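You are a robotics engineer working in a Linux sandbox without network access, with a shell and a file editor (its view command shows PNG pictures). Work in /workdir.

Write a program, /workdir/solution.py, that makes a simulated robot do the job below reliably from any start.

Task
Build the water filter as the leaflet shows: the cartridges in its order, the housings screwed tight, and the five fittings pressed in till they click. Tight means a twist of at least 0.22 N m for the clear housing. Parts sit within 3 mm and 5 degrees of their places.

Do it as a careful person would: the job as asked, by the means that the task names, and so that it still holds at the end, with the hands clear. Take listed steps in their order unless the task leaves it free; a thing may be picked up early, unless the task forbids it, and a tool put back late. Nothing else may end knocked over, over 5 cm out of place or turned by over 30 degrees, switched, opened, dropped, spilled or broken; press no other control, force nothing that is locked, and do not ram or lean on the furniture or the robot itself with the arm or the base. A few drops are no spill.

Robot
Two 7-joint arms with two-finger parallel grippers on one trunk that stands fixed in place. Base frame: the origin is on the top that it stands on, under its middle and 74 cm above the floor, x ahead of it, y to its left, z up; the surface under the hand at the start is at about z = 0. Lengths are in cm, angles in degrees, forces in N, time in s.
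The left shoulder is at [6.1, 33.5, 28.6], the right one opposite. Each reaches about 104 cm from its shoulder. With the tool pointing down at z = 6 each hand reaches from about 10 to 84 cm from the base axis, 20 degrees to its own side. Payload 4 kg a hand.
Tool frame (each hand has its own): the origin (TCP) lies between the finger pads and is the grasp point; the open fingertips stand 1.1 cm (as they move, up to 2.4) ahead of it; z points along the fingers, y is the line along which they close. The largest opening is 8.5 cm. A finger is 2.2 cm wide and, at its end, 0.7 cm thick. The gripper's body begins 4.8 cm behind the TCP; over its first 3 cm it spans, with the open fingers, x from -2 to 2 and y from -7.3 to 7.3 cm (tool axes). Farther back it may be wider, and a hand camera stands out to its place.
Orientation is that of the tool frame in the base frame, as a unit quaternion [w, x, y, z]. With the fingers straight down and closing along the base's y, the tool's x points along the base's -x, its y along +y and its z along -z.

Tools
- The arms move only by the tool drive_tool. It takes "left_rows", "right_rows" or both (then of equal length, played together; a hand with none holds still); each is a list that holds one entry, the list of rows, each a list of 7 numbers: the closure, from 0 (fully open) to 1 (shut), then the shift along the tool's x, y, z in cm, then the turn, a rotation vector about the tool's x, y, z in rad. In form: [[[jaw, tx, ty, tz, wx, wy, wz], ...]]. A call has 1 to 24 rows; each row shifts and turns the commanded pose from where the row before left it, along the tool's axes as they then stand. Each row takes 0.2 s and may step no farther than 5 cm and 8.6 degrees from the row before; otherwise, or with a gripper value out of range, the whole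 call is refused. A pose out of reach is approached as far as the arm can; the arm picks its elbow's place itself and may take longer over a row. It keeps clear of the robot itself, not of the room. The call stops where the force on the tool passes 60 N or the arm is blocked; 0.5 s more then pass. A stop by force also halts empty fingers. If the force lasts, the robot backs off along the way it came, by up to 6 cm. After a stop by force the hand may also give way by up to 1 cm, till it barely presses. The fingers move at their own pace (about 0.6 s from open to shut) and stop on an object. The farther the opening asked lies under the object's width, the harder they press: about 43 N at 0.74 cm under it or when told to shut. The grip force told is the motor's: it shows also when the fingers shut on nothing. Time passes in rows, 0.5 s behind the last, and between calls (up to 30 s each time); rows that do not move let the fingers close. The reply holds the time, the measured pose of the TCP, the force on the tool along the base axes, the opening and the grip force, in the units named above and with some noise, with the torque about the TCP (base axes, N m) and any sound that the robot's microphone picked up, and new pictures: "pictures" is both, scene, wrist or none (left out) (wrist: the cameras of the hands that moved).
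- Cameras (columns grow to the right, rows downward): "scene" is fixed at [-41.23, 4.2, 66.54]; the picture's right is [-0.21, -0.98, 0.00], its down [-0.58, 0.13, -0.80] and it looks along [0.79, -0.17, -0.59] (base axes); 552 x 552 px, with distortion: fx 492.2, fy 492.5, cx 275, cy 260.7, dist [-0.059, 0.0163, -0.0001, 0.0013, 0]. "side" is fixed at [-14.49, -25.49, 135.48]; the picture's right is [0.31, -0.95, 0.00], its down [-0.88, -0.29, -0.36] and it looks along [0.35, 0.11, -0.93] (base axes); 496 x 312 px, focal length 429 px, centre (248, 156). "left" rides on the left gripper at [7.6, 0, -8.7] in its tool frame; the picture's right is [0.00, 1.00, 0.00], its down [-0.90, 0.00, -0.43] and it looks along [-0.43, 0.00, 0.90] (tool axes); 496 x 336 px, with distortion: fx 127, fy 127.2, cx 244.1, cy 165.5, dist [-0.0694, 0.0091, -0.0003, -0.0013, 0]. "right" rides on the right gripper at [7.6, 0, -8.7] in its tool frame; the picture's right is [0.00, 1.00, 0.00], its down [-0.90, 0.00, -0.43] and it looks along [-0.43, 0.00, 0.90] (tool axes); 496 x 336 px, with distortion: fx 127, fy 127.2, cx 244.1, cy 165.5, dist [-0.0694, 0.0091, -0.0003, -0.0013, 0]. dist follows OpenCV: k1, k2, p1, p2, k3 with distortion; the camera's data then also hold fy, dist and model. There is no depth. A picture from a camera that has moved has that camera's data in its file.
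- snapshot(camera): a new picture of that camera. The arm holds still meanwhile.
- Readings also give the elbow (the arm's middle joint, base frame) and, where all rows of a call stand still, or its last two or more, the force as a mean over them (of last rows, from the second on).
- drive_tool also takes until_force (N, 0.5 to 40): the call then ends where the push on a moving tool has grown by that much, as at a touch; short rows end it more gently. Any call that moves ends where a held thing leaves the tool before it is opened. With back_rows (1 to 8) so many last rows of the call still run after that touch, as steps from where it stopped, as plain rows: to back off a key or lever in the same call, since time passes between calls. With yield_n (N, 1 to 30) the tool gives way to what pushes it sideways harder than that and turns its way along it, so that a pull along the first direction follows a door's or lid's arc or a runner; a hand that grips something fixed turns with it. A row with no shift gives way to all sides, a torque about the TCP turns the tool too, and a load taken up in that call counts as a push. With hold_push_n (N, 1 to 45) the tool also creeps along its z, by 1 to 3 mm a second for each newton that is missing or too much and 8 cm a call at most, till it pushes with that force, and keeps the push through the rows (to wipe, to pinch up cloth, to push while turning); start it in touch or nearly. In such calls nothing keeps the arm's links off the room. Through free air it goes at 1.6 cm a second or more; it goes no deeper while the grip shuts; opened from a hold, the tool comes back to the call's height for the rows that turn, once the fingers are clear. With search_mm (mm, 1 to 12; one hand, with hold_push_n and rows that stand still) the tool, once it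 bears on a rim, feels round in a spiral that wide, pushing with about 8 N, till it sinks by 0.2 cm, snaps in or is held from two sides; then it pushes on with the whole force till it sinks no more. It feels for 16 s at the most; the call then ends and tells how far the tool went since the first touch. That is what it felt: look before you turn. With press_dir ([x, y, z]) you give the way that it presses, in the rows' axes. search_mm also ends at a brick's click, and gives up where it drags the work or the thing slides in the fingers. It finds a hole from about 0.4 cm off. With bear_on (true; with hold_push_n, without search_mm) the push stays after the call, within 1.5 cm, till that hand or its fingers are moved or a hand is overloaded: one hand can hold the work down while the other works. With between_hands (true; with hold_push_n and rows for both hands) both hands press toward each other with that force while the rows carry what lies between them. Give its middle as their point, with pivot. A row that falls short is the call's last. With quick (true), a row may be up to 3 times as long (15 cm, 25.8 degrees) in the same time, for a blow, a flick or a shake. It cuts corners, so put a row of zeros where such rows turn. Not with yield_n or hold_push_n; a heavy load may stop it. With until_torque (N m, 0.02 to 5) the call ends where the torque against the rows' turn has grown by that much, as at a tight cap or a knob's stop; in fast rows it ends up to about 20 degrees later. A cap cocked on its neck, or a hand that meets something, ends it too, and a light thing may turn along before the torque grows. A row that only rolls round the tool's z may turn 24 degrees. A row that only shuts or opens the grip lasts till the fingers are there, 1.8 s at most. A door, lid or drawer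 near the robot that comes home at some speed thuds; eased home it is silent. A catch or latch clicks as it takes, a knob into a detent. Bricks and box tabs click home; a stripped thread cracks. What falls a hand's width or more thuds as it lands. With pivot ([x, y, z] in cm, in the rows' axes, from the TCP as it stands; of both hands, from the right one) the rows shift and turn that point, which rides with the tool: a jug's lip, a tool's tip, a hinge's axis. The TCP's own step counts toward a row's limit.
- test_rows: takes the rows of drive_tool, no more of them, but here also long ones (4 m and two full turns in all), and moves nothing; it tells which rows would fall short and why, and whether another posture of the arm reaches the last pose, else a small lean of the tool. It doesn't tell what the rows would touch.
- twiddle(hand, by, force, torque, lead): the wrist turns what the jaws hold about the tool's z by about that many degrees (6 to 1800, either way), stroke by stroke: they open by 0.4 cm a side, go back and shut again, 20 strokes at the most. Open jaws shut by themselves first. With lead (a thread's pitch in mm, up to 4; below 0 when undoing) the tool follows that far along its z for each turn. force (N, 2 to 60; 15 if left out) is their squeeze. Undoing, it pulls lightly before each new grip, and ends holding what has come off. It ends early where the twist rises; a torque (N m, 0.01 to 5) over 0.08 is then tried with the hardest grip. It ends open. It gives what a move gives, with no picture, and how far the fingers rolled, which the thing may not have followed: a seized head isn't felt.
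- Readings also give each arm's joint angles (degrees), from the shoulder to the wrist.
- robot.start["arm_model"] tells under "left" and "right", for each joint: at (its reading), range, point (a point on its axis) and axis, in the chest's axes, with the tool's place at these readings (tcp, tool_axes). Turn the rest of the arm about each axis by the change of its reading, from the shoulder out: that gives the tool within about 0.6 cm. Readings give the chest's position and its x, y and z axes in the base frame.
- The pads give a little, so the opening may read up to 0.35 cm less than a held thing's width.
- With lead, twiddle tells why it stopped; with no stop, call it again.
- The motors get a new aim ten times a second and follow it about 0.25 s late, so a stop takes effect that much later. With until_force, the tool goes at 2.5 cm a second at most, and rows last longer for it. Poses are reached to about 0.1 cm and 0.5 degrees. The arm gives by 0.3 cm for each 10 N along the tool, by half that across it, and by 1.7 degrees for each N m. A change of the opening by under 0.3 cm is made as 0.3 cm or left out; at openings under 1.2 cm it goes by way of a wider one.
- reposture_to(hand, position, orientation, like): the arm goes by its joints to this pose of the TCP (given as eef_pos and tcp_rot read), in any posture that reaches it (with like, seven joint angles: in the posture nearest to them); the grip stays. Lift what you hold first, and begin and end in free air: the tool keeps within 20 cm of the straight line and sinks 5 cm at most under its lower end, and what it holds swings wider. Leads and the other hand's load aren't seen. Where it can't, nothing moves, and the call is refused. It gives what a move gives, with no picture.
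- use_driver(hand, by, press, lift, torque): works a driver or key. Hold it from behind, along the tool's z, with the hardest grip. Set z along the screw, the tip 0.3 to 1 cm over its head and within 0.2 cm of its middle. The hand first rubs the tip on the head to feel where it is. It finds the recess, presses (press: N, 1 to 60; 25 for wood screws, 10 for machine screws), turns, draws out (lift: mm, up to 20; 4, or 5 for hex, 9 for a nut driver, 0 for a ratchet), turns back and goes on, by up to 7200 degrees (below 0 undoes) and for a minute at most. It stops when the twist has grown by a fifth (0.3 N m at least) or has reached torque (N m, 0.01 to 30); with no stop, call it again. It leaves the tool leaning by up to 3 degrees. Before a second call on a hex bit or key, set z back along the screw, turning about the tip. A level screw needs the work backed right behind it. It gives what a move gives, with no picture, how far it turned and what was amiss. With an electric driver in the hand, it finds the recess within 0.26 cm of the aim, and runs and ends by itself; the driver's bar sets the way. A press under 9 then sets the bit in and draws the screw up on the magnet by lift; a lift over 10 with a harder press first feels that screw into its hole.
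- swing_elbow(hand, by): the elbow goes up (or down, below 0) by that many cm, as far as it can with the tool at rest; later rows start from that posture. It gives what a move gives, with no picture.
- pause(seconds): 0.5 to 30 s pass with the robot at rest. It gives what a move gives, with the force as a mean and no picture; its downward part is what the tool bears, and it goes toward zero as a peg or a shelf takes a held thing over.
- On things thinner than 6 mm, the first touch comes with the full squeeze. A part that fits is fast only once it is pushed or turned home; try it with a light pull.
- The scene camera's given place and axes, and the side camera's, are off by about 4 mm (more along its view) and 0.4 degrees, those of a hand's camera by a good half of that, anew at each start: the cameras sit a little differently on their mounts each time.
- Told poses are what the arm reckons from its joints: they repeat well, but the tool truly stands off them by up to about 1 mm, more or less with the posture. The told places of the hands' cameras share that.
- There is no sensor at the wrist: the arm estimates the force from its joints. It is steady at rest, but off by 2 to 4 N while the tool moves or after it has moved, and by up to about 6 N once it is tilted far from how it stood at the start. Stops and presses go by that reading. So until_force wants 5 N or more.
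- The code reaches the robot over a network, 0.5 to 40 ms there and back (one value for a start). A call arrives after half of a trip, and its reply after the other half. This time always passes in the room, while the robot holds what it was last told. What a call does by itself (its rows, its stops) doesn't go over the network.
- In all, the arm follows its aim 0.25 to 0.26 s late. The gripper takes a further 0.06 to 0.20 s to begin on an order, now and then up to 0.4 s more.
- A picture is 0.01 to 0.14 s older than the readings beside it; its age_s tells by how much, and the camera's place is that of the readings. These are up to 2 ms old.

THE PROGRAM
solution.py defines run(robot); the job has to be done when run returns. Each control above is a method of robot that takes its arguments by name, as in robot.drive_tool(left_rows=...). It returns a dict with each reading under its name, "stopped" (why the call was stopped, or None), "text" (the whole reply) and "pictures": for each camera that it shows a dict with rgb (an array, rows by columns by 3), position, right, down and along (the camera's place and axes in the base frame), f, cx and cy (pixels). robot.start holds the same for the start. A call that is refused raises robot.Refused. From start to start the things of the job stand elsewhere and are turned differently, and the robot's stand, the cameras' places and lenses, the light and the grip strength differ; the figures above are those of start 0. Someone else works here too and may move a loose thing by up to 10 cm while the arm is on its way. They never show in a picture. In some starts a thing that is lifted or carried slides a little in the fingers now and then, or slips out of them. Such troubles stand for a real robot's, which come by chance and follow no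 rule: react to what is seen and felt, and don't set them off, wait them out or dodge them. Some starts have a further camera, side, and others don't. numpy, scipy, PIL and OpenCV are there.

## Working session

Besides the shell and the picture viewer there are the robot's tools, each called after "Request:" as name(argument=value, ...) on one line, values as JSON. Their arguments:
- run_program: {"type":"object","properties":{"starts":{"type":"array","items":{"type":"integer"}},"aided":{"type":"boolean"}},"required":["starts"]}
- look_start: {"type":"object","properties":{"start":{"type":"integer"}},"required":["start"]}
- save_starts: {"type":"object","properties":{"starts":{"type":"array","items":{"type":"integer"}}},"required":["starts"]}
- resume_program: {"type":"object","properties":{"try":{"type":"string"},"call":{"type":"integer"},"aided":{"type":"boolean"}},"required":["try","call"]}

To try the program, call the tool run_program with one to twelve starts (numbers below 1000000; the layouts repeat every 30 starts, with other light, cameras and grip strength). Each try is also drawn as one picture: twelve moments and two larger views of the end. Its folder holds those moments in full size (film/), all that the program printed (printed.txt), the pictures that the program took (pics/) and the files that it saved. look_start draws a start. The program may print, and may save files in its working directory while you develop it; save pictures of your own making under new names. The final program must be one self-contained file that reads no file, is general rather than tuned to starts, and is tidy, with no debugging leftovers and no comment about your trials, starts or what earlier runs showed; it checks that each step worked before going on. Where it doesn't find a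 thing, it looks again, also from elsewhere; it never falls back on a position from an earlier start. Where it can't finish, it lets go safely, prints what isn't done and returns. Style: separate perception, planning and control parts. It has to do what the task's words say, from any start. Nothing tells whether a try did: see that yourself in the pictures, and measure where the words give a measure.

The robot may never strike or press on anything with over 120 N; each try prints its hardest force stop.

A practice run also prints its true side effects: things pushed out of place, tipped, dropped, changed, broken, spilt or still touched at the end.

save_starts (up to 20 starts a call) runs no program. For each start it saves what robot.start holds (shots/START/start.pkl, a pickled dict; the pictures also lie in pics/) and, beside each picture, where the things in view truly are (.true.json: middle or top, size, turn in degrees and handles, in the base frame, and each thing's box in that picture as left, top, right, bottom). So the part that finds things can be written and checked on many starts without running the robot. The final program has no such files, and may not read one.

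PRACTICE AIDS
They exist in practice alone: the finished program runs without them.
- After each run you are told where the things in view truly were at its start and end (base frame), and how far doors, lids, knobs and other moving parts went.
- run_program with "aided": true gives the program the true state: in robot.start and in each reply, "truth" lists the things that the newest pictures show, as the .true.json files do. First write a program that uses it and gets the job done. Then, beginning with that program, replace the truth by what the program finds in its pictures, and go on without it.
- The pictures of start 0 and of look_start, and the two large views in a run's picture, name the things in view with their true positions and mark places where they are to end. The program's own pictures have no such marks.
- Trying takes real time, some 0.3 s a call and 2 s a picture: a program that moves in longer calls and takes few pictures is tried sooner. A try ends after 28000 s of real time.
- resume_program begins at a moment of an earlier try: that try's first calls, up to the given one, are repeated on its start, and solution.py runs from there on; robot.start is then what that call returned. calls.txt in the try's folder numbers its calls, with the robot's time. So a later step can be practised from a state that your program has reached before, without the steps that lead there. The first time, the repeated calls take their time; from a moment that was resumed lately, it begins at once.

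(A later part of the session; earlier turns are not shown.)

```bash
cd /workdir/dev; cat src/d_perception.py
```

```text
# ======================================================================================
# Perception
# ======================================================================================

def ramp(x, low, high):
    return np.clip((x - low) / (high - low), 0, 1)


def sample(image, pixels):
    flat = np.clip(pixels, -9, 9999).reshape(1, -1, 2).astype(np.float32)
    if not flat.size:
        return np.zeros(pixels.shape[:-1] + image.shape[2:], np.float32)
    chunks = [cv2.remap(image, flat[:, i:i + 30000], None, cv2.INTER_LINEAR, borderMode=cv2.BORDER_REPLICATE)[0]
              for i in range(0, flat.shape[1], 30000)]
    return np.concatenate(chunks).reshape(pixels.shape[:-1] + image.shape[2:])


class View:
    """A picture with its camera, its colours measured against the bench and the robot masked out."""

    def __init__(self, picture, blockers, bench, camera=None):
        self.camera = camera
        axes = np.array([picture["right"], picture["down"], picture["along"]]).T
        self.told = self.frame = pose(picture["position"], Rotation.from_matrix(axes).as_matrix())
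        self.focal = np.array([picture["f"], picture.get("fy", picture["f"])])
        self.centre = np.array([picture["cx"], picture["cy"]]) - 0.5
        self.dist = np.array(picture.get("dist", np.zeros(5)), float)
        rgb = picture["rgb"].astype(np.float32)
        self.size = np.array(rgb.shape[1::-1])
        self.depth = self._depth_of(blockers)
        grey = sample(rgb, self.project(bench)[self.sees(bench)])
        self.colour = rgb / np.maximum(np.median(grey if len(grey) > 30 else rgb.reshape(-1, 3), 0), 20)
        self.features = {}

    @property
    def eye(self):
        return self.frame[:3, 3]

    def project(self, points):
        local = (points - self.eye) @ self.frame[:3, :3]
        z = np.maximum(local[..., 2], 0.25 * norm(local[..., :2]) + 1e-6)
        x, y = local[..., 0] / z, local[..., 1] / z
        k1, k2, p1, p2, k3 = self.dist
        r2 = x * x + y * y
        held = np.minimum(r2, 1.6 * dot(self.size / self.focal, self.size / self.focal) / 4)
        gain = 1 + held * (k1 + held * (k2 + held * k3))
        return np.stack([x * gain + 2 * p1 * x * y + p2 * (r2 + 2 * x * x),
                         y * gain + p1 * (r2 + 2 * y * y) + 2 * p2 * x * y], -1) * self.focal + self.centre

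    def rays(self, pixels):
        flat = cv2.undistortPointsIter(((pixels - self.centre) / self.focal).reshape(-1, 1, 2), np.eye(3),
                                       self.dist, None, None, (cv2.TERM_CRITERIA_COUNT, 15, 0))[:, 0]
        return unit(np.c_[flat, np.ones(len(flat))]) @ self.frame[:3, :3].T

    def _depth_of(self, blockers):
        width, height = (self.size + 2) // 3
        rows, columns = grid(np.arange(height) * 3.0 + 1, np.arange(width) * 3.0 + 1)
        rays = self.rays(np.c_[columns, rows]).astype(np.float32)
        depth = np.full(len(rays), 999, np.float32)
        for *centre, radius in blockers:
            line = np.array(centre) - self.eye
            if norm(line) > radius + 0.3:
                hit = rays @ unit(line).astype(np.float32) > np.sqrt(1 - (radius / norm(line)) ** 2)
                depth[hit] = np.minimum(depth[hit], norm(line))
        return cv2.erode(depth.reshape(height, width), np.ones((3, 3), np.uint8))

    def sees(self, points, pixels=None):
        pixels = self.project(points) if pixels is None else pixels
        inside = ((pixels > 2) & (pixels < self.size - 3)).all(-1)
        cell = (np.clip(pixels, 0, self.size - 1) / 3).astype(int)
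        return inside & (norm(points - self.eye) < self.depth[cell[..., 1], cell[..., 0]])

    def scale(self, points):
        """Pixels to the cm at these points."""
        return self.focal[0] / np.maximum(norm(points - self.eye), 1)

    def feature(self, name):
        """A map of how much each pixel looks like one thing: 0 to 1, or -1 to 1 for light against dark."""
        if name not in self.features:
            self.features[name] = np.rint(self._feature(name) * 100).astype(np.int8)
        return self.features[name] * np.float32(0.01)

    def _feature(self, name):
        r, g, b = np.moveaxis(self.colour, -1, 0)
        light = (r + g + b) / 3
        soft = light + 0.25
        if name == "red":
            return ramp(np.minimum(r - 2 * g + b, r - b) / soft, 0.12, 0.5)
        if name == "green":
            return ramp((g - np.maximum(r, b)) / soft, 0.05, 0.25)
        if name == "blue":
            return ramp(np.minimum(b - r, 3 * (b - g)) / soft, 0.18, 0.45)
        if name == "warm":
            return ramp((r - b) / soft, 0.25, 0.5) * (1 - self.feature("red"))
        plain = 1 - ramp(np.ptp(self.colour, axis=-1) / soft, 0.22, 0.45)
        if name == "white":
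            return ramp(light, 1.15, 1.45) * plain
        if name == "black":
            return ramp(light, 0.72, 0.48) * plain
        if name == "light":
            return ramp(light, 0.6, 2.2)
        if name == "plain":
            return plain
        if name == "dial":
            return self.feature("white") - self.feature("black")
        around = cv2.medianBlur(np.clip(light * 100, 0, 255).astype(np.uint8), 25) / np.float32(100)
        contrast = (light - around) / (around + 0.1) * plain
        return np.clip(contrast / np.where(contrast > 0, 0.25, 0.5), -1, 1)


def measure_edges(shape, at, view, reach):
    """For each edge point of the shape: its place, pixels per cm of motion, the offset found and its strength."""
    spacing = np.clip(2.5 / view.scale(at[:3, 3]), 0.25, 0.9)
    points, normals, behind, ahead = shape.edges(apply(inverse(at), view.eye), spacing)
    points, normals = apply(at, points), normals @ at[:3, :3].T
    seen = view.sees(points)
    points, normals, behind, ahead = points[seen], normals[seen], behind[seen], ahead[seen]
    pixels = view.project(points)
    along = unit(view.project(points + 0.01 * np.cross(normals, unit(points - view.eye))) - pixels)
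    across = along[:, ::-1] * [1, -1]
    rate = dot(view.project(points + 0.01 * normals) - pixels, across) / 0.01
    across *= np.sign(rate)[:, None]
    steps = np.arange(-reach - 1.25, reach + 1.3, 0.5)
    line = pixels[:, None] + steps[:, None] * across[:, None]
    profile = sum(sample(view.colour, line + side * along[:, None]) for side in (-0.7, 0, 0.7)) / 3
    change = profile[:, 3:] - profile[:, :-3]
    steps = steps[:-3] + 0.75
    hue = HUE[ahead] - HUE[behind]
    level = BRIGHTNESS[ahead] - BRIGHTNESS[behind]
    sign = np.where((level > 0).all(1), 1, 0) - np.where((level < 0).all(1), 1, 0)
    light = np.where(sign[:, None] == 0, np.abs(change.mean(-1)), sign[:, None] * change.mean(-1))
    response = np.maximum(np.where(norm(hue)[:, None] > 0.2, dot(change, unit(hue)[:, None]), light), 0)
    left, middle, right = response[:, :-2], response[:, 1:-1], response[:, 2:]
    merit = np.sqrt(middle) * np.exp(-(steps[1:-1] / reach) ** 2) * ((middle >= left) & (middle >= right))
    best = np.arange(len(points)), merit.argmax(1)
    left, middle, right = left[best], middle[best], right[best]
    offset = steps[1:-1][best[1]] + np.clip(0.25 * (right - left) / (2 * middle - left - right + 1e-6), -0.3, 0.3)
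    strength = ramp(middle, 0.02, 0.12) * (merit[best] > 0) * np.where((norm(hue) > 0.2) | (sign != 0), 1, 0.6)
    return points, normals * np.abs(rate)[:, None], offset, strength


def motion_rows(points, gradients, frame):
    """How each edge point's offset grows with a shift along and a turn about the frame's axes."""
    axes = frame[:3, :3]
    return np.c_[gradients @ axes, np.cross(points - frame[:3, 3], gradients) @ axes]


def nudge(frame, step):
    return frame @ pose(step[:3], from_rotvec(step[3:])) @ inverse(frame)


def robust_step(rows, offsets, weights, slack, spent, reach):
    """Least squares with outliers weighed down; slack is how far each unknown is expected to go."""
    prior = np.diag(1 / np.square(slack))
    step = np.zeros(rows.shape[1])
    for width in (reach, 0.6 * reach, 0.35 * reach, 0.25 * reach):
        w = weights / (1 + ((offsets - rows @ step) / width) ** 2) ** 2
        step = np.linalg.solve(rows.T @ (rows * w[:, None]) + prior, rows.T @ (w * offsets) - prior @ spent)
    return step


def fit(shape, at, views, slack, axes=np.eye(3), pivot=None, reaches=(4, 3, 2, 1.5)):
    """Moves a shape until its edges lie on those of the pictures. Gives the pose and the share of edges met."""
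    frame = pose(apply(at, shape.hull.mean(0)) if pivot is None else pivot, axes)
    spent, support = np.zeros(6), 0.0
    for reach in reaches:
        points, gradients, offsets, strengths = (
            np.concatenate(x) for x in zip(*(measure_edges(shape, at, view, reach) for view in views)))
        if len(points) < 8:
            return at, 0.0
        rows = motion_rows(points, gradients, frame)
        step = robust_step(rows, offsets, strengths, np.maximum(slack, 1e-4), spent, reach)
        motion = nudge(frame, step)
        at, frame, spent = motion @ at, pose(apply(motion, frame[:3, 3]), axes), spent + step
        support = float(np.mean(strengths * np.exp(-((offsets - rows @ step) / 0.8) ** 2)))
    return at, support


def calibrate(shape, at, views, mounts):
    """Finds the manifold's pose and how each hand camera sits on its mount, from views all round it."""
    names = list(mounts)
    slack = np.r_[[5, 5, 0.03, 1e-4, 1e-4, 1], np.tile([0.25, 0.25, 0.5] + [0.005] * 3, len(names))]
    spent = np.zeros(len(slack))
    for reach in (4, 3, 2, 1.5, 1.5):
        blocks = []
        for view in views:
            view.frame = view.told @ mounts[view.camera]
            points, gradients, offsets, strengths = measure_edges(shape, at, view, reach)
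            rows = np.zeros((len(points), len(slack)))
            first = 6 + 6 * names.index(view.camera)
            rows[:, :6] = motion_rows(points, gradients, at)
            rows[:, first:first + 6] = -motion_rows(points, gradients, view.frame)
            blocks.append((rows, offsets, 0.3 * strengths))
        step = robust_step(*(np.concatenate(x) for x in zip(*blocks)), slack, spent, reach)
        spent += step
        at = nudge(at, step[:6]) @ at
        for name, part in zip(names, step[6:].reshape(-1, 6)):
            mounts[name] = mounts[name] @ nudge(np.eye(4), part)
    for view in views:
        view.frame = view.told @ mounts[view.camera]
    return at


class Plan:
    """The pictures laid flat over a patch of the bench, height by height."""

    def __init__(self, views, low, high, cell):
        self.views, self.low, self.cell = views, np.array(low, float), cell
        xs, ys = (np.arange(a, b, cell) for a, b in zip(low, high))
        self.points = np.stack(np.meshgrid(xs, ys, [0.0], indexing="ij"), -1)[:, :, 0].astype(np.float32)
        self.maps, self.layers = {}, {}

    def _maps(self, z):
        if z not in self.maps:
            points = self.points + np.float32(z * EZ)
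            self.maps[z] = []
            for view in self.views:
                pixels = view.project(points)
                line = points - view.eye
                weight = view.sees(points, pixels) * ramp(unit(line) @ view.frame[:3, 2], 0.3, 0.7)
                weight *= (view.scale(points) * line[..., 2] / norm(line)) ** 2
                self.maps[z].append((cv2.convertMaps(np.clip(pixels, -9, 9999).astype(np.float32), None,
                                                     cv2.CV_16SC2), weight.astype(np.float16)))
        return self.maps[z]

    def coverage(self, z=0.0):
        return sum(weight.astype(np.float32) for _, weight in self._maps(z))

    def layer(self, feature, z):
        if (feature, z) not in self.layers:
            total = sum(cv2.remap(view.feature(feature), *maps, cv2.INTER_LINEAR) * weight
                        for view, (maps, weight) in zip(self.views, self._maps(z)))
            self.layers[feature, z] = total / (self.coverage(z) + 0.3)
        return self.layers[feature, z]

    def match(self, template, angle=0.0):
        """The score of a template (feature, height, points, weights)... turned by an angle, at each cell."""
        score = np.zeros(self.points.shape[:2], np.float32)
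        for feature, z, points, weights in template:
            cells = np.rint(points @ about(EZ, angle)[:2, :2].T / self.cell).astype(int)
            half = np.abs(cells).max()
            kernel = np.zeros((2 * half + 1,) * 2, np.float32)
            np.add.at(kernel, tuple((cells + half).T), weights)
            score += cv2.filter2D(self.layer(feature, z), -1, kernel, borderType=cv2.BORDER_CONSTANT)
        return score

    def best(self, template, angles):
        scores = np.full(self.points.shape[:2], -9, np.float32)
        chosen = np.zeros_like(scores)
        for angle in angles:
            score = self.match(template, angle)
            chosen[score > scores] = angle
            scores = np.maximum(score, scores)
        return scores, chosen

    def within(self, frame, low, high):
        local = apply(inverse(frame), self.points.reshape(-1, 3))[:, :2]
        return ((local > low[:2]) & (local < high[:2])).all(1).reshape(self.points.shape[:2])

    def peaks(self, scores, count, apart, least):
        scores, found = scores.copy(), []
        while len(found) < count and scores.max() > least:
            cell = np.unravel_index(scores.argmax(), scores.shape)
            found.append(cell)
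            scores[norm(self.points - self.points[cell]) < apart] = -9
        return found


def patch(feature, z, points, weight):
    points = np.asarray(points, float).reshape(-1, 2)
    return feature, z, points, np.full(len(points), weight / len(points))


def box_points(low, high, step):
    return np.stack(grid(*(np.arange(a + step / 2, b, step) for a, b in zip(low[:2], high[:2]))), -1)


def frame_points(low, high, width, step):
    points = box_points(low[:2] - width, high[:2] + width, step)
    return points[((points < low[:2]) | (points > high[:2])).any(1)]


@lru_cache(None)
def manifold_shape(sockets=True, ports=tuple(PORTS)):
    drums = [drum(PLATE_TOP, PORT_TOP, 1.0, PORT_LOOKS[name], at=PORTS[name], bore=0.52, inside="black")
             for name in ports if name != "tap"]
    if "tap" in ports:
        drums.append(drum(PLATE_TOP, PORT_TOP, 1.0, "none", at=PORTS["tap"], bore=0.52, inside="black"))
    for at in SOCKETS if sockets else ():
        drums += [drum(PLATE_TOP, SOCKET_TOP, 2.4, "none", at=at, bore=2.11, inside="soot"),
                  drum(PLATE_TOP, PLATE_TOP + 0.01, 2.11, "soot", at=at),
                  drum(PLATE_TOP, PIN_TOP, 0.36, "soot", "white", at=at)]
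    return Shape(drums)


def find_manifold(views):
    """The white plate with its coloured ports. Gives its pose and a score of up to about 1."""
    plan = Plan(views, (-15, -75), (85, 75), 0.8)
    spot = box_points((-0.8, -0.8), (0.8, 0.8), 0.8)
    template = [patch("white", PLATE_TOP, box_points(PLATE_LOW, PLATE_HIGH, 0.8), 0.8),
                patch("white", PLATE_TOP, frame_points(PLATE_LOW, PLATE_HIGH, 3, 0.8), -0.8)]
    template += [patch(PORT_LOOKS[name], 3.0, spot + PORTS[name], 0.2) for name in ("plug", "knob", "connector")]
    scores, angles = plan.best(template, np.arange(0, 360, 3) * DEG)
    cell = np.unravel_index(scores.argmax(), scores.shape)
    at = pose(plan.points[cell], about(EZ, angles[cell]))
    at, _ = fit(manifold_shape(), at, views, [2, 2, 0, 0, 0, 0.05], reaches=(4, 3, 2))
    return at, float(scores[cell])


# For each part: the feature that shows it, and the looks that count for and against that feature.
MARKS = {"tube": "blue", "seal": "red", "white": "white", "black": "black", "orange": "warm", "collar": "relief",
         "housing": "blue", "plug": "red", "gauge": "dial", "connector": "blue", "knob": "green", "tap": "relief"}
LIKENESS = {"red": "red", "green": "green", "blue": "blue", "sky": "blue", "orange": "warm", "white": "white",
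            "black": "black"}


@lru_cache(None)
def part_template(kind, rest, floor):
    """What a resting part looks like from above: its marks, layer by layer, and the bare ring round it."""
    shape, at, mark = SHAPES[kind], shifted(rest_pose(kind, rest), floor * EZ), MARKS[kind]
    hull, back = apply(at, shape.hull), inverse(at)
    cells = box_points(hull.min(0) - 2, hull.max(0) + 2, 0.25)
    eye = apply(back, 900 * EZ)
    looks, depth = shape.cast(eye, unit(apply(back, np.c_[cells, np.zeros(len(cells))]) - eye))
    covered, top = looks > 0, 900 - np.minimum(depth, 900)
    sign = np.ones(len(cells))
    if mark in ("relief", "dial"):
        sign[np.isin(looks, (LOOK["black"], LOOK["dim"]))] = -1
    if kind == "collar" and rest == UPRIGHT:
        hole = norm(cells) < shape.bore[0]
        covered, top[hole], sign[hole] = covered | hole, floor + 1.0, -3
    levels = np.array([0.5, 1.2, 2.0, 3.2, 5.0, 7.0, 9.5])
    shares = (1.0, 0.6, 0.3) if rest == UPRIGHT and kind in ("tube", "white", "black", "orange") else (1.0,)
    template = []
    for share in shares:
        layer = levels[np.abs(top[:, None] * share - 0.2 - levels).argmin(1)]
        template += [(mark, z, cells[covered & (layer == z)], sign[covered & (layer == z)]
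                      / np.abs(sign[covered]).sum() / len(shares)) for z in np.unique(layer[covered])]
    if kind not in ("collar", "gauge"):
        apart = cdist(cells, cells[covered]).min(1) * (1.8 if kind == "tap" else 1)
        z = levels[np.abs(np.median(top[covered]) - 0.2 - levels).argmin()]
        template.append(patch(mark, z, cells[(apart > 0.6) & (apart < 1.5)], -0.9))
    return template


def best_views(views, point, count):
    """The views that show a point best: large, from above and not at the picture's edge."""
    merit = []
    for view in views:
        ray = unit(point - view.eye)
        merit.append(view.scale(point) * view.sees(point + np.array([EX, -EX, EY, -EY, 2 * EZ])).mean() ** 2
                     * abs(ray[2]) * ramp(ray @ view.frame[:3, 2], 0.4, 0.8))
    return [views[i] for i in np.argsort(merit)[::-1][:count] if merit[i] > 0.3 * max(merit)]


def likeness(shape, at, views):
    """The share of the shape's picture that has the colours it should have."""
    values = []
    inner = np.concatenate([shape.a + share * shape.length[:, None] * shape.axis for share in (0.2, 0.5, 0.8)])
    rims = shape.hull.reshape(len(shape.a), 2, 16, 3)
    middles = rims.mean(2, keepdims=True)
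    rims = 0.3 * middles + 0.6 * rims + 0.1 * middles[:, ::-1]
    points = apply(at, np.concatenate([inner, rims.reshape(-1, 3)[::2]]))
    for view in views:
        seen = points[view.sees(points)]
        eye = apply(inverse(at), view.eye)
        looks = shape.cast(eye, unit(apply(inverse(at), seen) - eye))[0]
        for name, look in LOOK.items():
            if look and (looks == look).any():
                values.append(sample(view.feature(LIKENESS.get(name, "plain")), view.project(seen[looks == look])))
    return float(np.concatenate(values).mean()) if values else 0.0


def settle(kind, at, views, reaches=(4, 3, 2, 1.5), slack=1.0):
    """Fits a resting part to the pictures. Gives its pose and a score from 0 to 1."""
    shape = SHAPES[kind]
    turn = 0.3 * (abs(at[2, 2]) < 0.99)
    at, support = fit(shape, at, views, [slack, slack, 0, 0, 0, turn], reaches=reaches)
    return at, support * np.sqrt(likeness(shape, at, views))


def search(kind, plan, floors, tries):
    """Poses at which a part may rest, with their scores, best first. A floor is a height and its cells."""
    found = []
    size = np.ptp(SHAPES[kind].hull, axis=0).max()
    for floor, allowed, rests in floors:
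        for rest in rests if allowed.any() else ():
            angles = np.arange(0, 360, 360 if rest[0] % 180 == 0 else 7.5 if size > 6 else 30) * DEG
            scores, chosen = plan.best(part_template(kind, rest, floor), angles)
            scores[~allowed] = -9
            for cell in plan.peaks(scores, tries, 2.5, max(0.06, 0.35 * scores.max())):
                at = pose(plan.points[cell] + floor * EZ, about(EZ, chosen[cell])) @ rest_pose(kind, rest)
                views = best_views(plan.views, apply(at, SHAPES[kind].middle), 4)
                if views:
                    found.append(settle(kind, at, views)[::-1])
    return sorted(found, key=lambda each: -each[0])


def find_racks(plan, allowed):
    """The poses of the wooden racks, by name."""
    racks = {}
    for name, size in RACKS.items():
        low, high = -size / 2, size / 2
        template = [patch("warm", size[2], box_points(low, high, 0.4), 1),
                    patch("warm", size[2], frame_points(low, high, 1.5, 0.4), -1)]
        if name == "seal":
            template.append(patch("red", size[2], box_points(low, high, 0.4), 4))
        scores, angles = plan.best(template, np.arange(0, 180, 2) * DEG)
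        for taken, at in racks.items():
            allowed = allowed & ~plan.within(at, -RACKS[taken] / 2 - 1, RACKS[taken] / 2 + 1)
        scores[~allowed] = -9
        cell = np.unravel_index(scores.argmax(), scores.shape)
        if scores[cell] > 0.15:
            racks[name] = pose(plan.points[cell], about(EZ, angles[cell]))
    return racks


def find_leaflet(views, usual):
    """The leaflet's frame, by the step in brightness at its lower edge and its sides."""
    half = LEAFLET_WIDTH / 2
    lower = np.c_[np.linspace(-half + 1, half - 1, 16), np.zeros((16, 2))]
    side = np.c_[np.full(8, half), np.zeros(8), np.linspace(1, 15, 8)]
    edge = np.concatenate([lower, side, side * [-1, 1, 1]])
    inward = np.repeat([EZ, -EX, EX], [16, 8, 8], 0)
    views = best_views(views, usual[:3, 3], 8)
    at = usual
    for reach, step, turn in ((7, 1.0, 2.5), (1.2, 0.3, 0.6)):
        x, y, yaw = grid(*[np.arange(-reach, reach + 0.01, step)] * 2, np.arange(-4, 5) * turn * DEG)
        poses = at @ pose(np.c_[x, y, 0 * x], about(EZ, yaw))
        score = 0
        for view in views:
            inner, outer = (apply(poses @ LEAFLET_LEAN, edge + way * 0.6 * step * inward) for way in (1, -1))
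            light, pixels = view.feature("light"), view.project(outer)
            rise = sample(light, view.project(inner)) - sample(light, pixels)
            score = score + (np.clip(rise, -0.2, 0.2) * view.sees(outer, pixels)).mean(1)
        at = poses[score.argmax()]
    return at, float(score.max() / len(views))
```

```bash
cd /workdir/dev; cat src/e_motion.py src/g_rig.py src/h_pilot.py
```

```text
# ======================================================================================
# Planning: free room and paths
# ======================================================================================

ROW_STEP, ROW_TURN, ROW_ROLL = 4.7, 8.2 * DEG, 23 * DEG
TRAVEL_MARGIN, TRAVEL_HEIGHT = 1.2, 13.0


class Block:
    """A box to keep clear of."""

    def __init__(self, frame, low, high, margin=0.0):
        self.frame = frame @ pose(np.add(low, high) / 2)
        self.half, self.margin = np.subtract(high, low) / 2, margin
        extent = np.abs(self.frame[:3, :3]) @ self.half + margin
        self.low, self.high = self.frame[:3, 3] - extent, self.frame[:3, 3] + extent

    def distance(self, points):
        out = np.abs((points - self.frame[:3, 3]) @ self.frame[:3, :3]) - self.half
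        return norm(np.maximum(out, 0)) + np.minimum(out.max(-1), 0) - self.margin


class Drums:
    """A shape to keep clear of."""

    def __init__(self, shape, at, margin=0.0):
        self.shape, self.back, self.margin = shape, inverse(at), margin
        hull = apply(at, shape.hull)
        self.low, self.high = hull.min(0) - margin, hull.max(0) + margin

    def distance(self, points):
        shape = self.shape
        line = apply(self.back, points)[:, None] - shape.a
        along = dot(line, shape.axis)
        out = np.sqrt(np.maximum(dot(line, line) - along ** 2, 0)) - shape.radius
        beyond = np.abs(along - shape.length / 2) - shape.length / 2
        inside = np.minimum(np.maximum(out, beyond), 0)
        return (np.hypot(np.maximum(out, 0), np.maximum(beyond, 0)) + inside).min(1) - self.margin


class Balls:
    """A part of the robot to keep clear of."""

    def __init__(self, body, margin=0.0):
        self.centres, self.radii = body[:, :3], body[:, 3] + margin
        self.low = (self.centres - self.radii[:, None]).min(0)
        self.high = (self.centres + self.radii[:, None]).max(0)

    def distance(self, points):
        return (cdist(points, self.centres) - self.radii).min(1)


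def gaps(solids, body, reach=3.0, bench=True):
    """The room between each ball and the nearest solid or the bench, up to the reach."""
    flat = body.reshape(-1, 4)
    points, radii = flat[:, :3], flat[:, 3]
    gap = np.minimum(points[:, 2] - radii, reach) if bench else np.full(len(flat), float(reach))
    if len(flat):
        low, high = (np.ascontiguousarray(points.T) + side * (radii + reach) for side in (-1, 1))
        least, most = low.min(1), high.max(1)
        for solid in solids:
            if (solid.low < most).all() and (solid.high > least).all():
                near = np.flatnonzero((low[1] < solid.high[1]) & (high[1] > solid.low[1]) & (low[2] < solid.high[2]))
                near = near[(low[0, near] < solid.high[0]) & (high[0, near] > solid.low[0])]
                if len(near):
                    gap[near] = np.minimum(gap[near], solid.distance(points[near]) - radii[near])
    return gap.reshape(body.shape[:-1])


def link_gap(arm, solids, q):
    """The room round the arm's links; its column counts from the forearm on, its upper arm for the hand."""
    links, hand = arm.link_balls(q), moved(arm.forward(q), PALM[-9:])
    gap = np.minimum(gaps(solids, links[..., 2:, :]).min(-1), gaps([Balls(arm.column)], links[..., 7:, :]).min(-1))
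    line = hand[..., :, None, :] - links[..., None, 1:5, :] * [1, 1, 1, -1]
    return np.minimum(gap, (norm(line[..., :3]) - line[..., 3]).min((-1, -2)))


def strain(arm, q):
    """A cost, in seconds, for postures near the joints' limits."""
    return 0.012 * np.maximum(22 - arm.spare(q) / DEG, 0) ** 2 + 0.6 * np.sum((q[..., ::2] / np.pi) ** 4, -1)


def reach_cost(arm, solids, tools):
    """How awkward each tool pose is for the arm in its best posture; infinite where it can't be had."""
    cost = np.full(tools.shape[:-2], np.inf)
    span = norm(arm.wrist(tools) - arm.shoulder)
    near = (span > 25.0) & (span < arm.upper + arm.fore - 1.0)
    swivels = np.array([0, -25, 25]) * DEG
    q = arm.solve(tools[near][:, None], swivels + np.zeros((near.sum(), 1)))
    bend = arm.limits[5, 1] - np.abs(q[..., 5])
    room = link_gap(arm, solids, q)
    each = 2 * np.abs(swivels) + 1.2 * (3 - room) + 0.1 * np.maximum(15 - bend / DEG, 0)
    each = np.where((bend > 4 * DEG) & (room > 0.5), each, np.inf).min(-1, initial=np.inf)
    cost[near] = each + 0.6 * np.maximum(29 - span[near], 0) + 0.4 * np.maximum(span[near] - 67, 0)
    return cost


def rows_needed(poses, step=ROW_STEP, turn=ROW_TURN):
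    """The rows that each leg between the poses takes."""
    a, b = poses[..., :-1, :, :], poses[..., 1:, :, :]
    cosine = (np.sum(a[..., :3, :3] * b[..., :3, :3], (-1, -2)) - 1) / 2
    return np.maximum(norm((b - a)[..., :3, 3]) / step, np.arccos(np.clip(cosine, -1, 1)) / turn)


def resample(poses, step=ROW_STEP, turn=ROW_TURN):
    """Evenly spaced poses along a chain of poses, from its first to its last."""
    poses = np.asarray(poses)
    marks = np.r_[0, np.cumsum(rows_needed(poses, step, turn) + 1e-6)]
    place = np.interp(np.linspace(0, marks[-1], int(np.ceil(marks[-1])) + 1), marks, np.arange(len(poses)))
    leg = np.minimum(place.astype(int), len(poses) - 2)
    a, b, share = poses[leg], poses[leg + 1], (place - leg)[:, None]
    twist = to_rotvec(np.swapaxes(a[:, :3, :3], 1, 2) @ b[:, :3, :3])
    return pose(a[:, :3, 3] + share * (b - a)[:, :3, 3], a[:, :3, :3] @ from_rotvec(share * twist))


def tool_rotation(yaw, tilt=np.zeros(3)):
    """The tool pointing down, turned about the vertical and then tilted by a level rotation vector."""
    return from_rotvec(tilt) @ about(EZ, yaw) @ DOWN


def yaw_and_tilt(tool):
    tilt = swing(-EZ, tool[..., :3, 2])
    return heading((np.swapaxes(tilt, -1, -2) @ tool[..., :3, :3])[..., 1]) - np.pi / 2, to_rotvec(tilt)


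def routes(arm, start, goals, laps, heights, bulges):
    """Chains of poses that rise, swing round the shoulder and sink; laps adds whole turns of the tool."""
    share = np.r_[0, 0, np.linspace(0, 1, 17), 1, 1]
    risen = np.r_[0, 0.5, np.ones(17), 0.5, 0]

    def blend(a, b):
        return a + np.multiply.outer(b - a, share)

    (yaw0, tilt0), (yaw1, tilt1) = yaw_and_tilt(start), yaw_and_tilt(goals)
    tilt = tilt0 + share[:, None] * (tilt1 - tilt0)[:, None]
    rotation = tool_rotation(blend(yaw0, yaw0 + wrap(yaw1 - yaw0) + 2 * np.pi * laps), tilt)
    wrist0, wrist1 = arm.wrist(start) - arm.shoulder, arm.wrist(goals) - arm.shoulder
    radius = blend(norm(wrist0[:2]), norm(wrist1[:, :2])) + np.outer(bulges, np.sin(np.pi * share))
    tcp = arm.shoulder + radius[..., None] * direction(blend(heading(wrist0), heading(wrist1)))
    tcp = tcp + arm.hand * rotation[..., 2]
    low = blend(start[2, 3], goals[:, 2, 3])
    high = np.maximum(start[2, 3], heights)[:, None] * (1 - share) + np.outer(np.maximum(goals[:, 2, 3], heights), share)
    tcp[..., 2] = low + risen * (high - low)
    return pose(tcp, rotation)


@dataclass
class Path:
    cost: float
    goal: int
    poses: np.ndarray
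    joints: np.ndarray


def find_path(arm, solids, q, start, body, goals, costs, tails=None):
    """The cheapest free path to one of the goals, from which the arm can go on through that goal's tail."""
    own = solids + [Balls(arm.column, 0.5)]
    for bulges, lifts in (((0,), (0, 6, 13, 21)), ((-9, 0, 10), (0, 10, 20, 30))):
        index, laps, bulge, lift = grid(np.arange(len(goals)), (-1, 0, 1), bulges, lifts)
        turn = wrap(yaw_and_tilt(goals)[0] - yaw_and_tilt(start)[0])[index] + 2 * np.pi * laps
        level = np.minimum(start[2, 3], goals[index, 2, 3])
        keep = (np.abs(turn) < 345 * DEG) & ((lift == 0) | (level + lift < 45))
        index, laps, bulge, lift, level = index[keep], laps[keep], bulge[keep], lift[keep], level[keep]
        chains = routes(arm, start, goals[index], laps, level + lift, bulge)
        moves = chains.shape[1]
        cost = costs[index] + 0.2 * rows_needed(chains).sum(1)
        if tails is not None:
            chains = np.concatenate([chains, tails[index]], 1)
        joints = np.zeros(chains.shape[:2] + (7,))
        joints[:, 0], alive = q, np.arange(len(chains))
        for k in range(1, chains.shape[1]):
            joints[alive, k], miss = arm.follow(joints[alive, k - 1], chains[alive, k], 2 if k < moves else 3)
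            alive = alive[(arm.spare(joints[alive, k]) > min(3 * DEG, arm.spare(q) - 0.3 * DEG)) & (miss < 2.5)]
        ends = joints[alive, moves - 1:]
        cost[alive] += (strain(arm, ends).max(1) + 1.5 * arm.swivel(ends[:, 0]) ** 2
                        + 0.4 * np.abs(np.diff(joints[alive, :, :6], axis=1)).max(2).sum(1))
        best = None
        for i in alive[np.argsort(cost[alive])][:150]:
            if best is not None and cost[i] > best.cost:
                break
            poses = resample(chains[i, :moves])
            extra = path_risk(arm, solids, own, body, poses, joints[i])
            if np.isfinite(extra) and (best is None or cost[i] + extra < best.cost):
                best = Path(cost[i] + extra, index[i], poses, joints[i, moves - 1])
        if best is not None:
            return best
    return None


def path_risk(arm, solids, own, body, poses, joints):
    """A cost for passing things closely or travelling low; infinite where the path isn't free."""
    swept = moved(resample(poses, 1.3, 5 * DEG), body)
    room = gaps(own, swept).min(1)
    ends = min(room[0], room[-1])
    if room.min() < min(TRAVEL_MARGIN, ends - 0.1):
        return np.inf
    links = link_gap(arm, solids, joints)
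    if links.min() < min(0.8, links[0] - 0.1):
        return np.inf
    place = swept[:, :, :2].mean(1)
    away = np.minimum(norm(place - place[0]), norm(place - place[-1])) > 7
    low = np.maximum(TRAVEL_HEIGHT - (swept[..., 2] - swept[..., 3]).min(1), 0)
    return 1.0 * (ends - room.min()) + 1.0 * (3 - links.min()) + 0.02 * np.sum(low * away)


def pick_goals(arm, solids, start, body, tools, costs, count=20):
    """The indices of the most promising tool poses that are free and in reach, and what each costs."""
    costs = costs + reach_cost(arm, solids, tools)
    good = np.flatnonzero(np.isfinite(costs))
    room = gaps(solids + [Balls(arm.column, 0.5)], moved(tools[good], body)).min(1, initial=3)
    costs[good] += np.where(room > TRAVEL_MARGIN, 0.5 * (3 - room), np.inf)
    trip = 0.2 * rows_needed(np.stack([np.broadcast_to(start, tools.shape), tools], 1))[:, 0]
    order = np.argsort(costs + 0.6 * trip)[:count]
    order = order[np.isfinite(costs[order])]
    return order, costs[order]


def looking_poses(solids, target, distance, earlier=(), yaw=None):
    """Tool poses whose camera has the target in view, and how poor each view is."""
    tilts = np.concatenate([np.zeros((1, 3))] + [size * DEG * direction(np.arange(6) * np.pi / 3) for size in (22, 42)])
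    yaws, tilt, side, far = grid(np.arange(12) * np.pi / 6, np.arange(len(tilts)), (-0.42, 0, 0.42), (1.0, 1.45))
    rotation = tool_rotation(yaws, tilts[tilt])
    ray = (rotation @ unit(np.stack([np.full_like(side, -0.3), side, np.ones_like(side)], -1))[..., None])[..., 0]
    eye = target - distance * far[:, None] * ray
    cost = 2 * norm(tilts[tilt]) + 5 * (far - 1) + 12 * np.maximum(np.arccos(-ray[:, 2]) - 40 * DEG, 0)
    for other in earlier:
        apart = np.arccos(np.clip(ray @ unit(target - other), -1, 1))
        cost += 10 * np.maximum(42 * DEG - apart, 0)
    if yaw is not None:
        cost += 8 * np.abs(wrap(yaws - yaw))
    sight = target - np.linspace(2.5, distance, 9)[:, None] * ray[:, None]
    room = gaps(solids, np.concatenate([sight, np.zeros(sight.shape[:2] + (1,))], -1), bench=False).min(1)
    return pose(eye - rotation @ CAMERA_AT, rotation), cost + 3 * np.maximum(1.5 - room, 0) + 8 * (room < 0)


def resting_poses(arm):
    """High poses round the arm's shoulder, on its own side, where it can wait."""
    angle, radius, z, yaw = grid(np.array([-25, 0, 25, 50, 80, 110]) * DEG * np.sign(arm.shoulder[1]), (28, 40),
                                 (24, 38), np.arange(4) * np.pi / 2)
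    tcp = arm.shoulder * [1, 1, 0] + radius[:, None] * direction(angle) + z[:, None] * EZ
    return pose(tcp, tool_rotation(yaw + angle))
# ======================================================================================
# Control: the robot
# ======================================================================================

class Trouble(Exception):
    """A step that didn't go as planned."""


class Rig:
    """The robot's controls, in terms of poses, and its newest readings."""

    def __init__(self, robot):
        self.robot, self.state = robot, dict(robot.start)
        self.arms = {h: Arm(robot.start["arm_model"][h], np.array(robot.start["chest position"])) for h in HANDS}
        self.asked = {h: FULL_OPENING for h in HANDS}
        self.mounts = {h: np.eye(4) for h in HANDS}
        self.bench = np.c_[box_points((0, -50), (56, 50), 2.0), np.zeros(28 * 50)]

    def call(self, control, **arguments):
        try:
            reply = getattr(self.robot, control)(**arguments)
        except self.robot.Refused as refusal:
            raise Trouble(f"{control} was refused: {refusal}")
        self.state.update(reply)
        return reply

    def tool(self, hand):
        w, *xyz = self.state[f"{hand}_tcp_rot"]
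        return pose(self.state[f"{hand}_eef_pos"], Rotation.from_quat([*xyz, w]).as_matrix())

    def joints(self, hand):
        return np.radians(self.state[f"{hand}_joint angles"])

    def opening(self, hand):
        return min(self.state[f"{hand}_gripper_width"], FULL_OPENING)

    def force(self, hand):
        return np.array(self.state[f"{hand}_force"])

    def twist(self, hand):
        return self.state[f"{hand}_wrist_torque"][2]

    def body(self, hand):
        return np.concatenate([self.arms[hand].link_balls(self.joints(hand)),
                               moved(self.tool(hand), hand_balls(self.opening(hand)))])

    def view(self, camera, picture=None):
        picture = picture or self.call("snapshot", camera=camera)["pictures"][camera]
        blockers = [MAST_FOOT, MAST_POLE]
        for hand in HANDS:
            body = self.body(hand)
            blockers += [self.arms[hand].column, body[:-len(CAMERA_BODY)] if hand == camera else body]
        view = View(picture, np.concatenate(blockers), self.bench, camera)
        view.frame = view.told @ self.mounts.get(camera, np.eye(4))
        return view

    def drive(self, hand, poses, opening=None, **options):
        """Plays a chain of poses that begins at the tool's, one row for each step. Gives the last reply."""
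        if opening is not None:
            self.asked[hand] = float(np.clip(opening, 0, FULL_OPENING))
        steps = inverse(poses[:-1]) @ poses[1:]
        rows = np.c_[np.full(len(steps), 1 - self.asked[hand] / FULL_OPENING), steps[:, :3, 3],
                     to_rotvec(steps[:, :3, :3])]
        for part in np.array_split(rows, -(-len(rows) // 24)):
            reply = self.call("drive_tool", **{f"{hand}_rows": [part.tolist()]}, **options)
            if reply["stopped"]:
                break
        return reply

    def line(self, hand, goal, opening=None, step=ROW_STEP, **options):
        return self.drive(hand, resample([self.tool(hand), goal], step), opening, **options)

    def stand(self, hand, rows=1, opening=None, **options):
        return self.drive(hand, np.tile(np.eye(4), (rows + 1, 1, 1)), opening, **options)

    def grip(self, hand, opening):
        self.stand(hand, opening=opening)
        return self.opening(hand)

    def miss(self, hand, goal):
        """How far the tool stands from a pose; a degree counts as a fifth of a cm."""
        return rows_needed(np.array([self.tool(hand), goal]), 1.0, 5 * DEG)[0]
def other(hand):
    return HANDS[1 - HANDS.index(hand)]


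class Pilot:
    """Moves the hands through free room and takes pictures."""

    def __init__(self, rig, world):
        self.rig, self.world = rig, world
        self.held = {hand: None for hand in HANDS}
        self.in_hand = {hand: np.eye(4) for hand in HANDS}

    def solids(self, hand=None):
        """What a hand has to keep clear of, the other arm's column included but not its links."""
        columns = [Balls(self.rig.arms[h].column, 0.5) for h in HANDS if h != hand]
        unknown = [] if self.world.surveyed or hand is None else [Block(np.eye(4), (-200, -200, 0), (200, 200, 11.5))]
        return self.world.solids(without=self.held.values()) + columns + unknown

    def surroundings(self, hand):
        body = self.rig.body(other(hand))
        links = len(Arm.LINKS)
        return self.solids(hand) + [Balls(body[1:links], 1.5), Balls(body[links:], 1.5)]

    def moving_body(self, hand, opening=None):
        """The hand and its load, in the tool's frame."""
        body = hand_balls(max(self.rig.opening(hand), opening or 0))
        if self.held[hand] is None:
            return body
        skin = apply(self.in_hand[hand], self.held[hand].shape.hull[::2])
        return np.concatenate([body, np.c_[skin, np.zeros(len(skin))]])

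    def plan(self, hand, goals, costs, tails=None, opening=None):
        rig = self.rig
        return find_path(rig.arms[hand], self.surroundings(hand), rig.joints(hand), rig.tool(hand),
                         self.moving_body(hand, opening), goals, costs, tails)

    def follow(self, hand, path, opening=None):
        reply = self.rig.drive(hand, path.poses, opening)
        if reply["stopped"]:
            raise Trouble(f"the {hand} arm was stopped on its way: {reply['stopped']}")

    def go(self, hand, goals, costs, tails=None, opening=None):
        """Takes the hand to the best of the goals and tells which that is."""
        arm = self.rig.arms[hand]
        wanted = arm.link_balls(arm.solve(goals[:3], np.zeros(len(goals[:3]))))[:, 2:]
        self.make_room(other(hand), np.concatenate([*wanted, *moved(goals[:3], PALM)]), 5.0)
        remedies = [self.raise_elbow, self.clear_other, self.go_aside, self.reposture, self.go_aside]
        for _ in range(len(remedies) + 2):
            path = self.plan(hand, goals, costs, tails, opening)
            if path is not None:
                self.follow(hand, path, opening)
                if self.rig.miss(hand, goals[path.goal]) < 0.8:
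                    return path.goal
            elif remedies:
                remedies.pop(0)(hand, goals[0])
        raise Trouble(f"the {hand} hand finds no way")

    def make_room(self, hand, wanted, enough):
        """Moves an idle arm away from the balls that the other one is going to fill."""
        arm, reach = self.rig.arms[hand], 22.0
        claim = [Balls(wanted)]
        now = gaps(claim, self.rig.body(hand)[2:], reach, bench=False).min()
        if now < enough:
            tools = resting_poses(arm)
            bodies = arm.body(arm.solve(tools, np.zeros(len(tools))), FULL_OPENING)[:, 2:]
            room = gaps(claim, bodies, reach, bench=False).min(1)
            self.go_best(hand, tools, np.where(room > now + 1, 0.8 * (reach - room), np.inf))

    def go_best(self, hand, tools, costs):
        order, costs = pick_goals(self.rig.arms[hand], self.surroundings(hand), self.rig.tool(hand),
                                  self.moving_body(hand), tools, costs)
        path = self.plan(hand, tools[order], costs) if len(order) else None
        if path is not None:
            self.follow(hand, path)

    def clear_other(self, hand, goal):
        arm = self.rig.arms[hand]
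        way = np.linspace(self.rig.body(hand), arm.body(arm.solve(goal, np.zeros(())), FULL_OPENING), 4)
        self.make_room(other(hand), np.concatenate(way[:, 2:]), 20.0)

    def go_aside(self, hand, goal):
        tools = resting_poses(self.rig.arms[hand])
        away = norm(tools[:, :3, 3] - self.rig.tool(hand)[:3, 3]) > 10
        self.go_best(hand, tools, np.where(away, 0.1 * norm(tools[:, :3, 3] - goal[:3, 3]), np.inf))

    def raise_elbow(self, hand, goal=None):
        arm, q = self.rig.arms[hand], self.rig.joints(hand)
        swept = arm.solve(np.tile(self.rig.tool(hand), (8, 1, 1)), np.linspace(arm.swivel(q), 0, 8))
        room = link_gap(arm, self.surroundings(hand), swept)
        rise = np.diff(arm.link_balls(swept[[0, -1]])[:, 5, 2])[0]
        if rise > 0.5 and room.min() > min(1.0, room[0] - 0.1):
            self.rig.call("swing_elbow", hand=hand, by=float(rise))

    def reposture(self, hand, goal):
        """Unwinds the arm's joints in free air, at a high pose."""
        rig, arm = self.rig, self.rig.arms[hand]
        tools = resting_poses(arm)
        fresh = arm.solve(tools, np.zeros(len(tools)))
        costs = np.abs(fresh - rig.joints(hand)).max(1) + strain(arm, fresh) + 2 * np.abs(fresh[:, 6] - arm.solve(goal, np.zeros(()))[6])
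        solids, body = self.surroundings(hand), self.moving_body(hand)
        for i in np.argsort(costs)[:30]:
            swept = np.linspace(rig.joints(hand), fresh[i], 30)
            room = np.minimum(link_gap(arm, solids, swept), gaps(solids, moved(arm.forward(swept), body)).min(1))
            if room.min() > 2:
                x, y, z, w = Rotation.from_matrix(tools[i, :3, :3]).as_quat()
                rig.call("reposture_to", hand=hand, position=tools[i, :3, 3].tolist(), orientation=[w, x, y, z],
                         like=np.degrees(fresh[i]).tolist())
                return

    def look(self, target, distance, hands=HANDS, earlier=(), yaw=None, opening=None):
        """Brings a hand's camera to a point and takes a picture."""
        tools, costs = looking_poses(self.solids(), target, distance, earlier, yaw)
        offers = []
        for hand in hands:
            order, each = pick_goals(self.rig.arms[hand], self.solids(hand), self.rig.tool(hand),
                                     self.moving_body(hand, opening), tools, costs)
            if len(order):
                trip = 0.03 * norm(self.rig.tool(hand)[:3, 3] - target)
                offers.append((each.min() + trip, hand, tools[order], each))
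        if not offers:
            raise Trouble("no camera can be brought there")
        _, hand, goals, each = min(offers, key=lambda offer: offer[0])
        self.go(hand, goals, each, opening=opening)
        return self.rig.view(hand)
```

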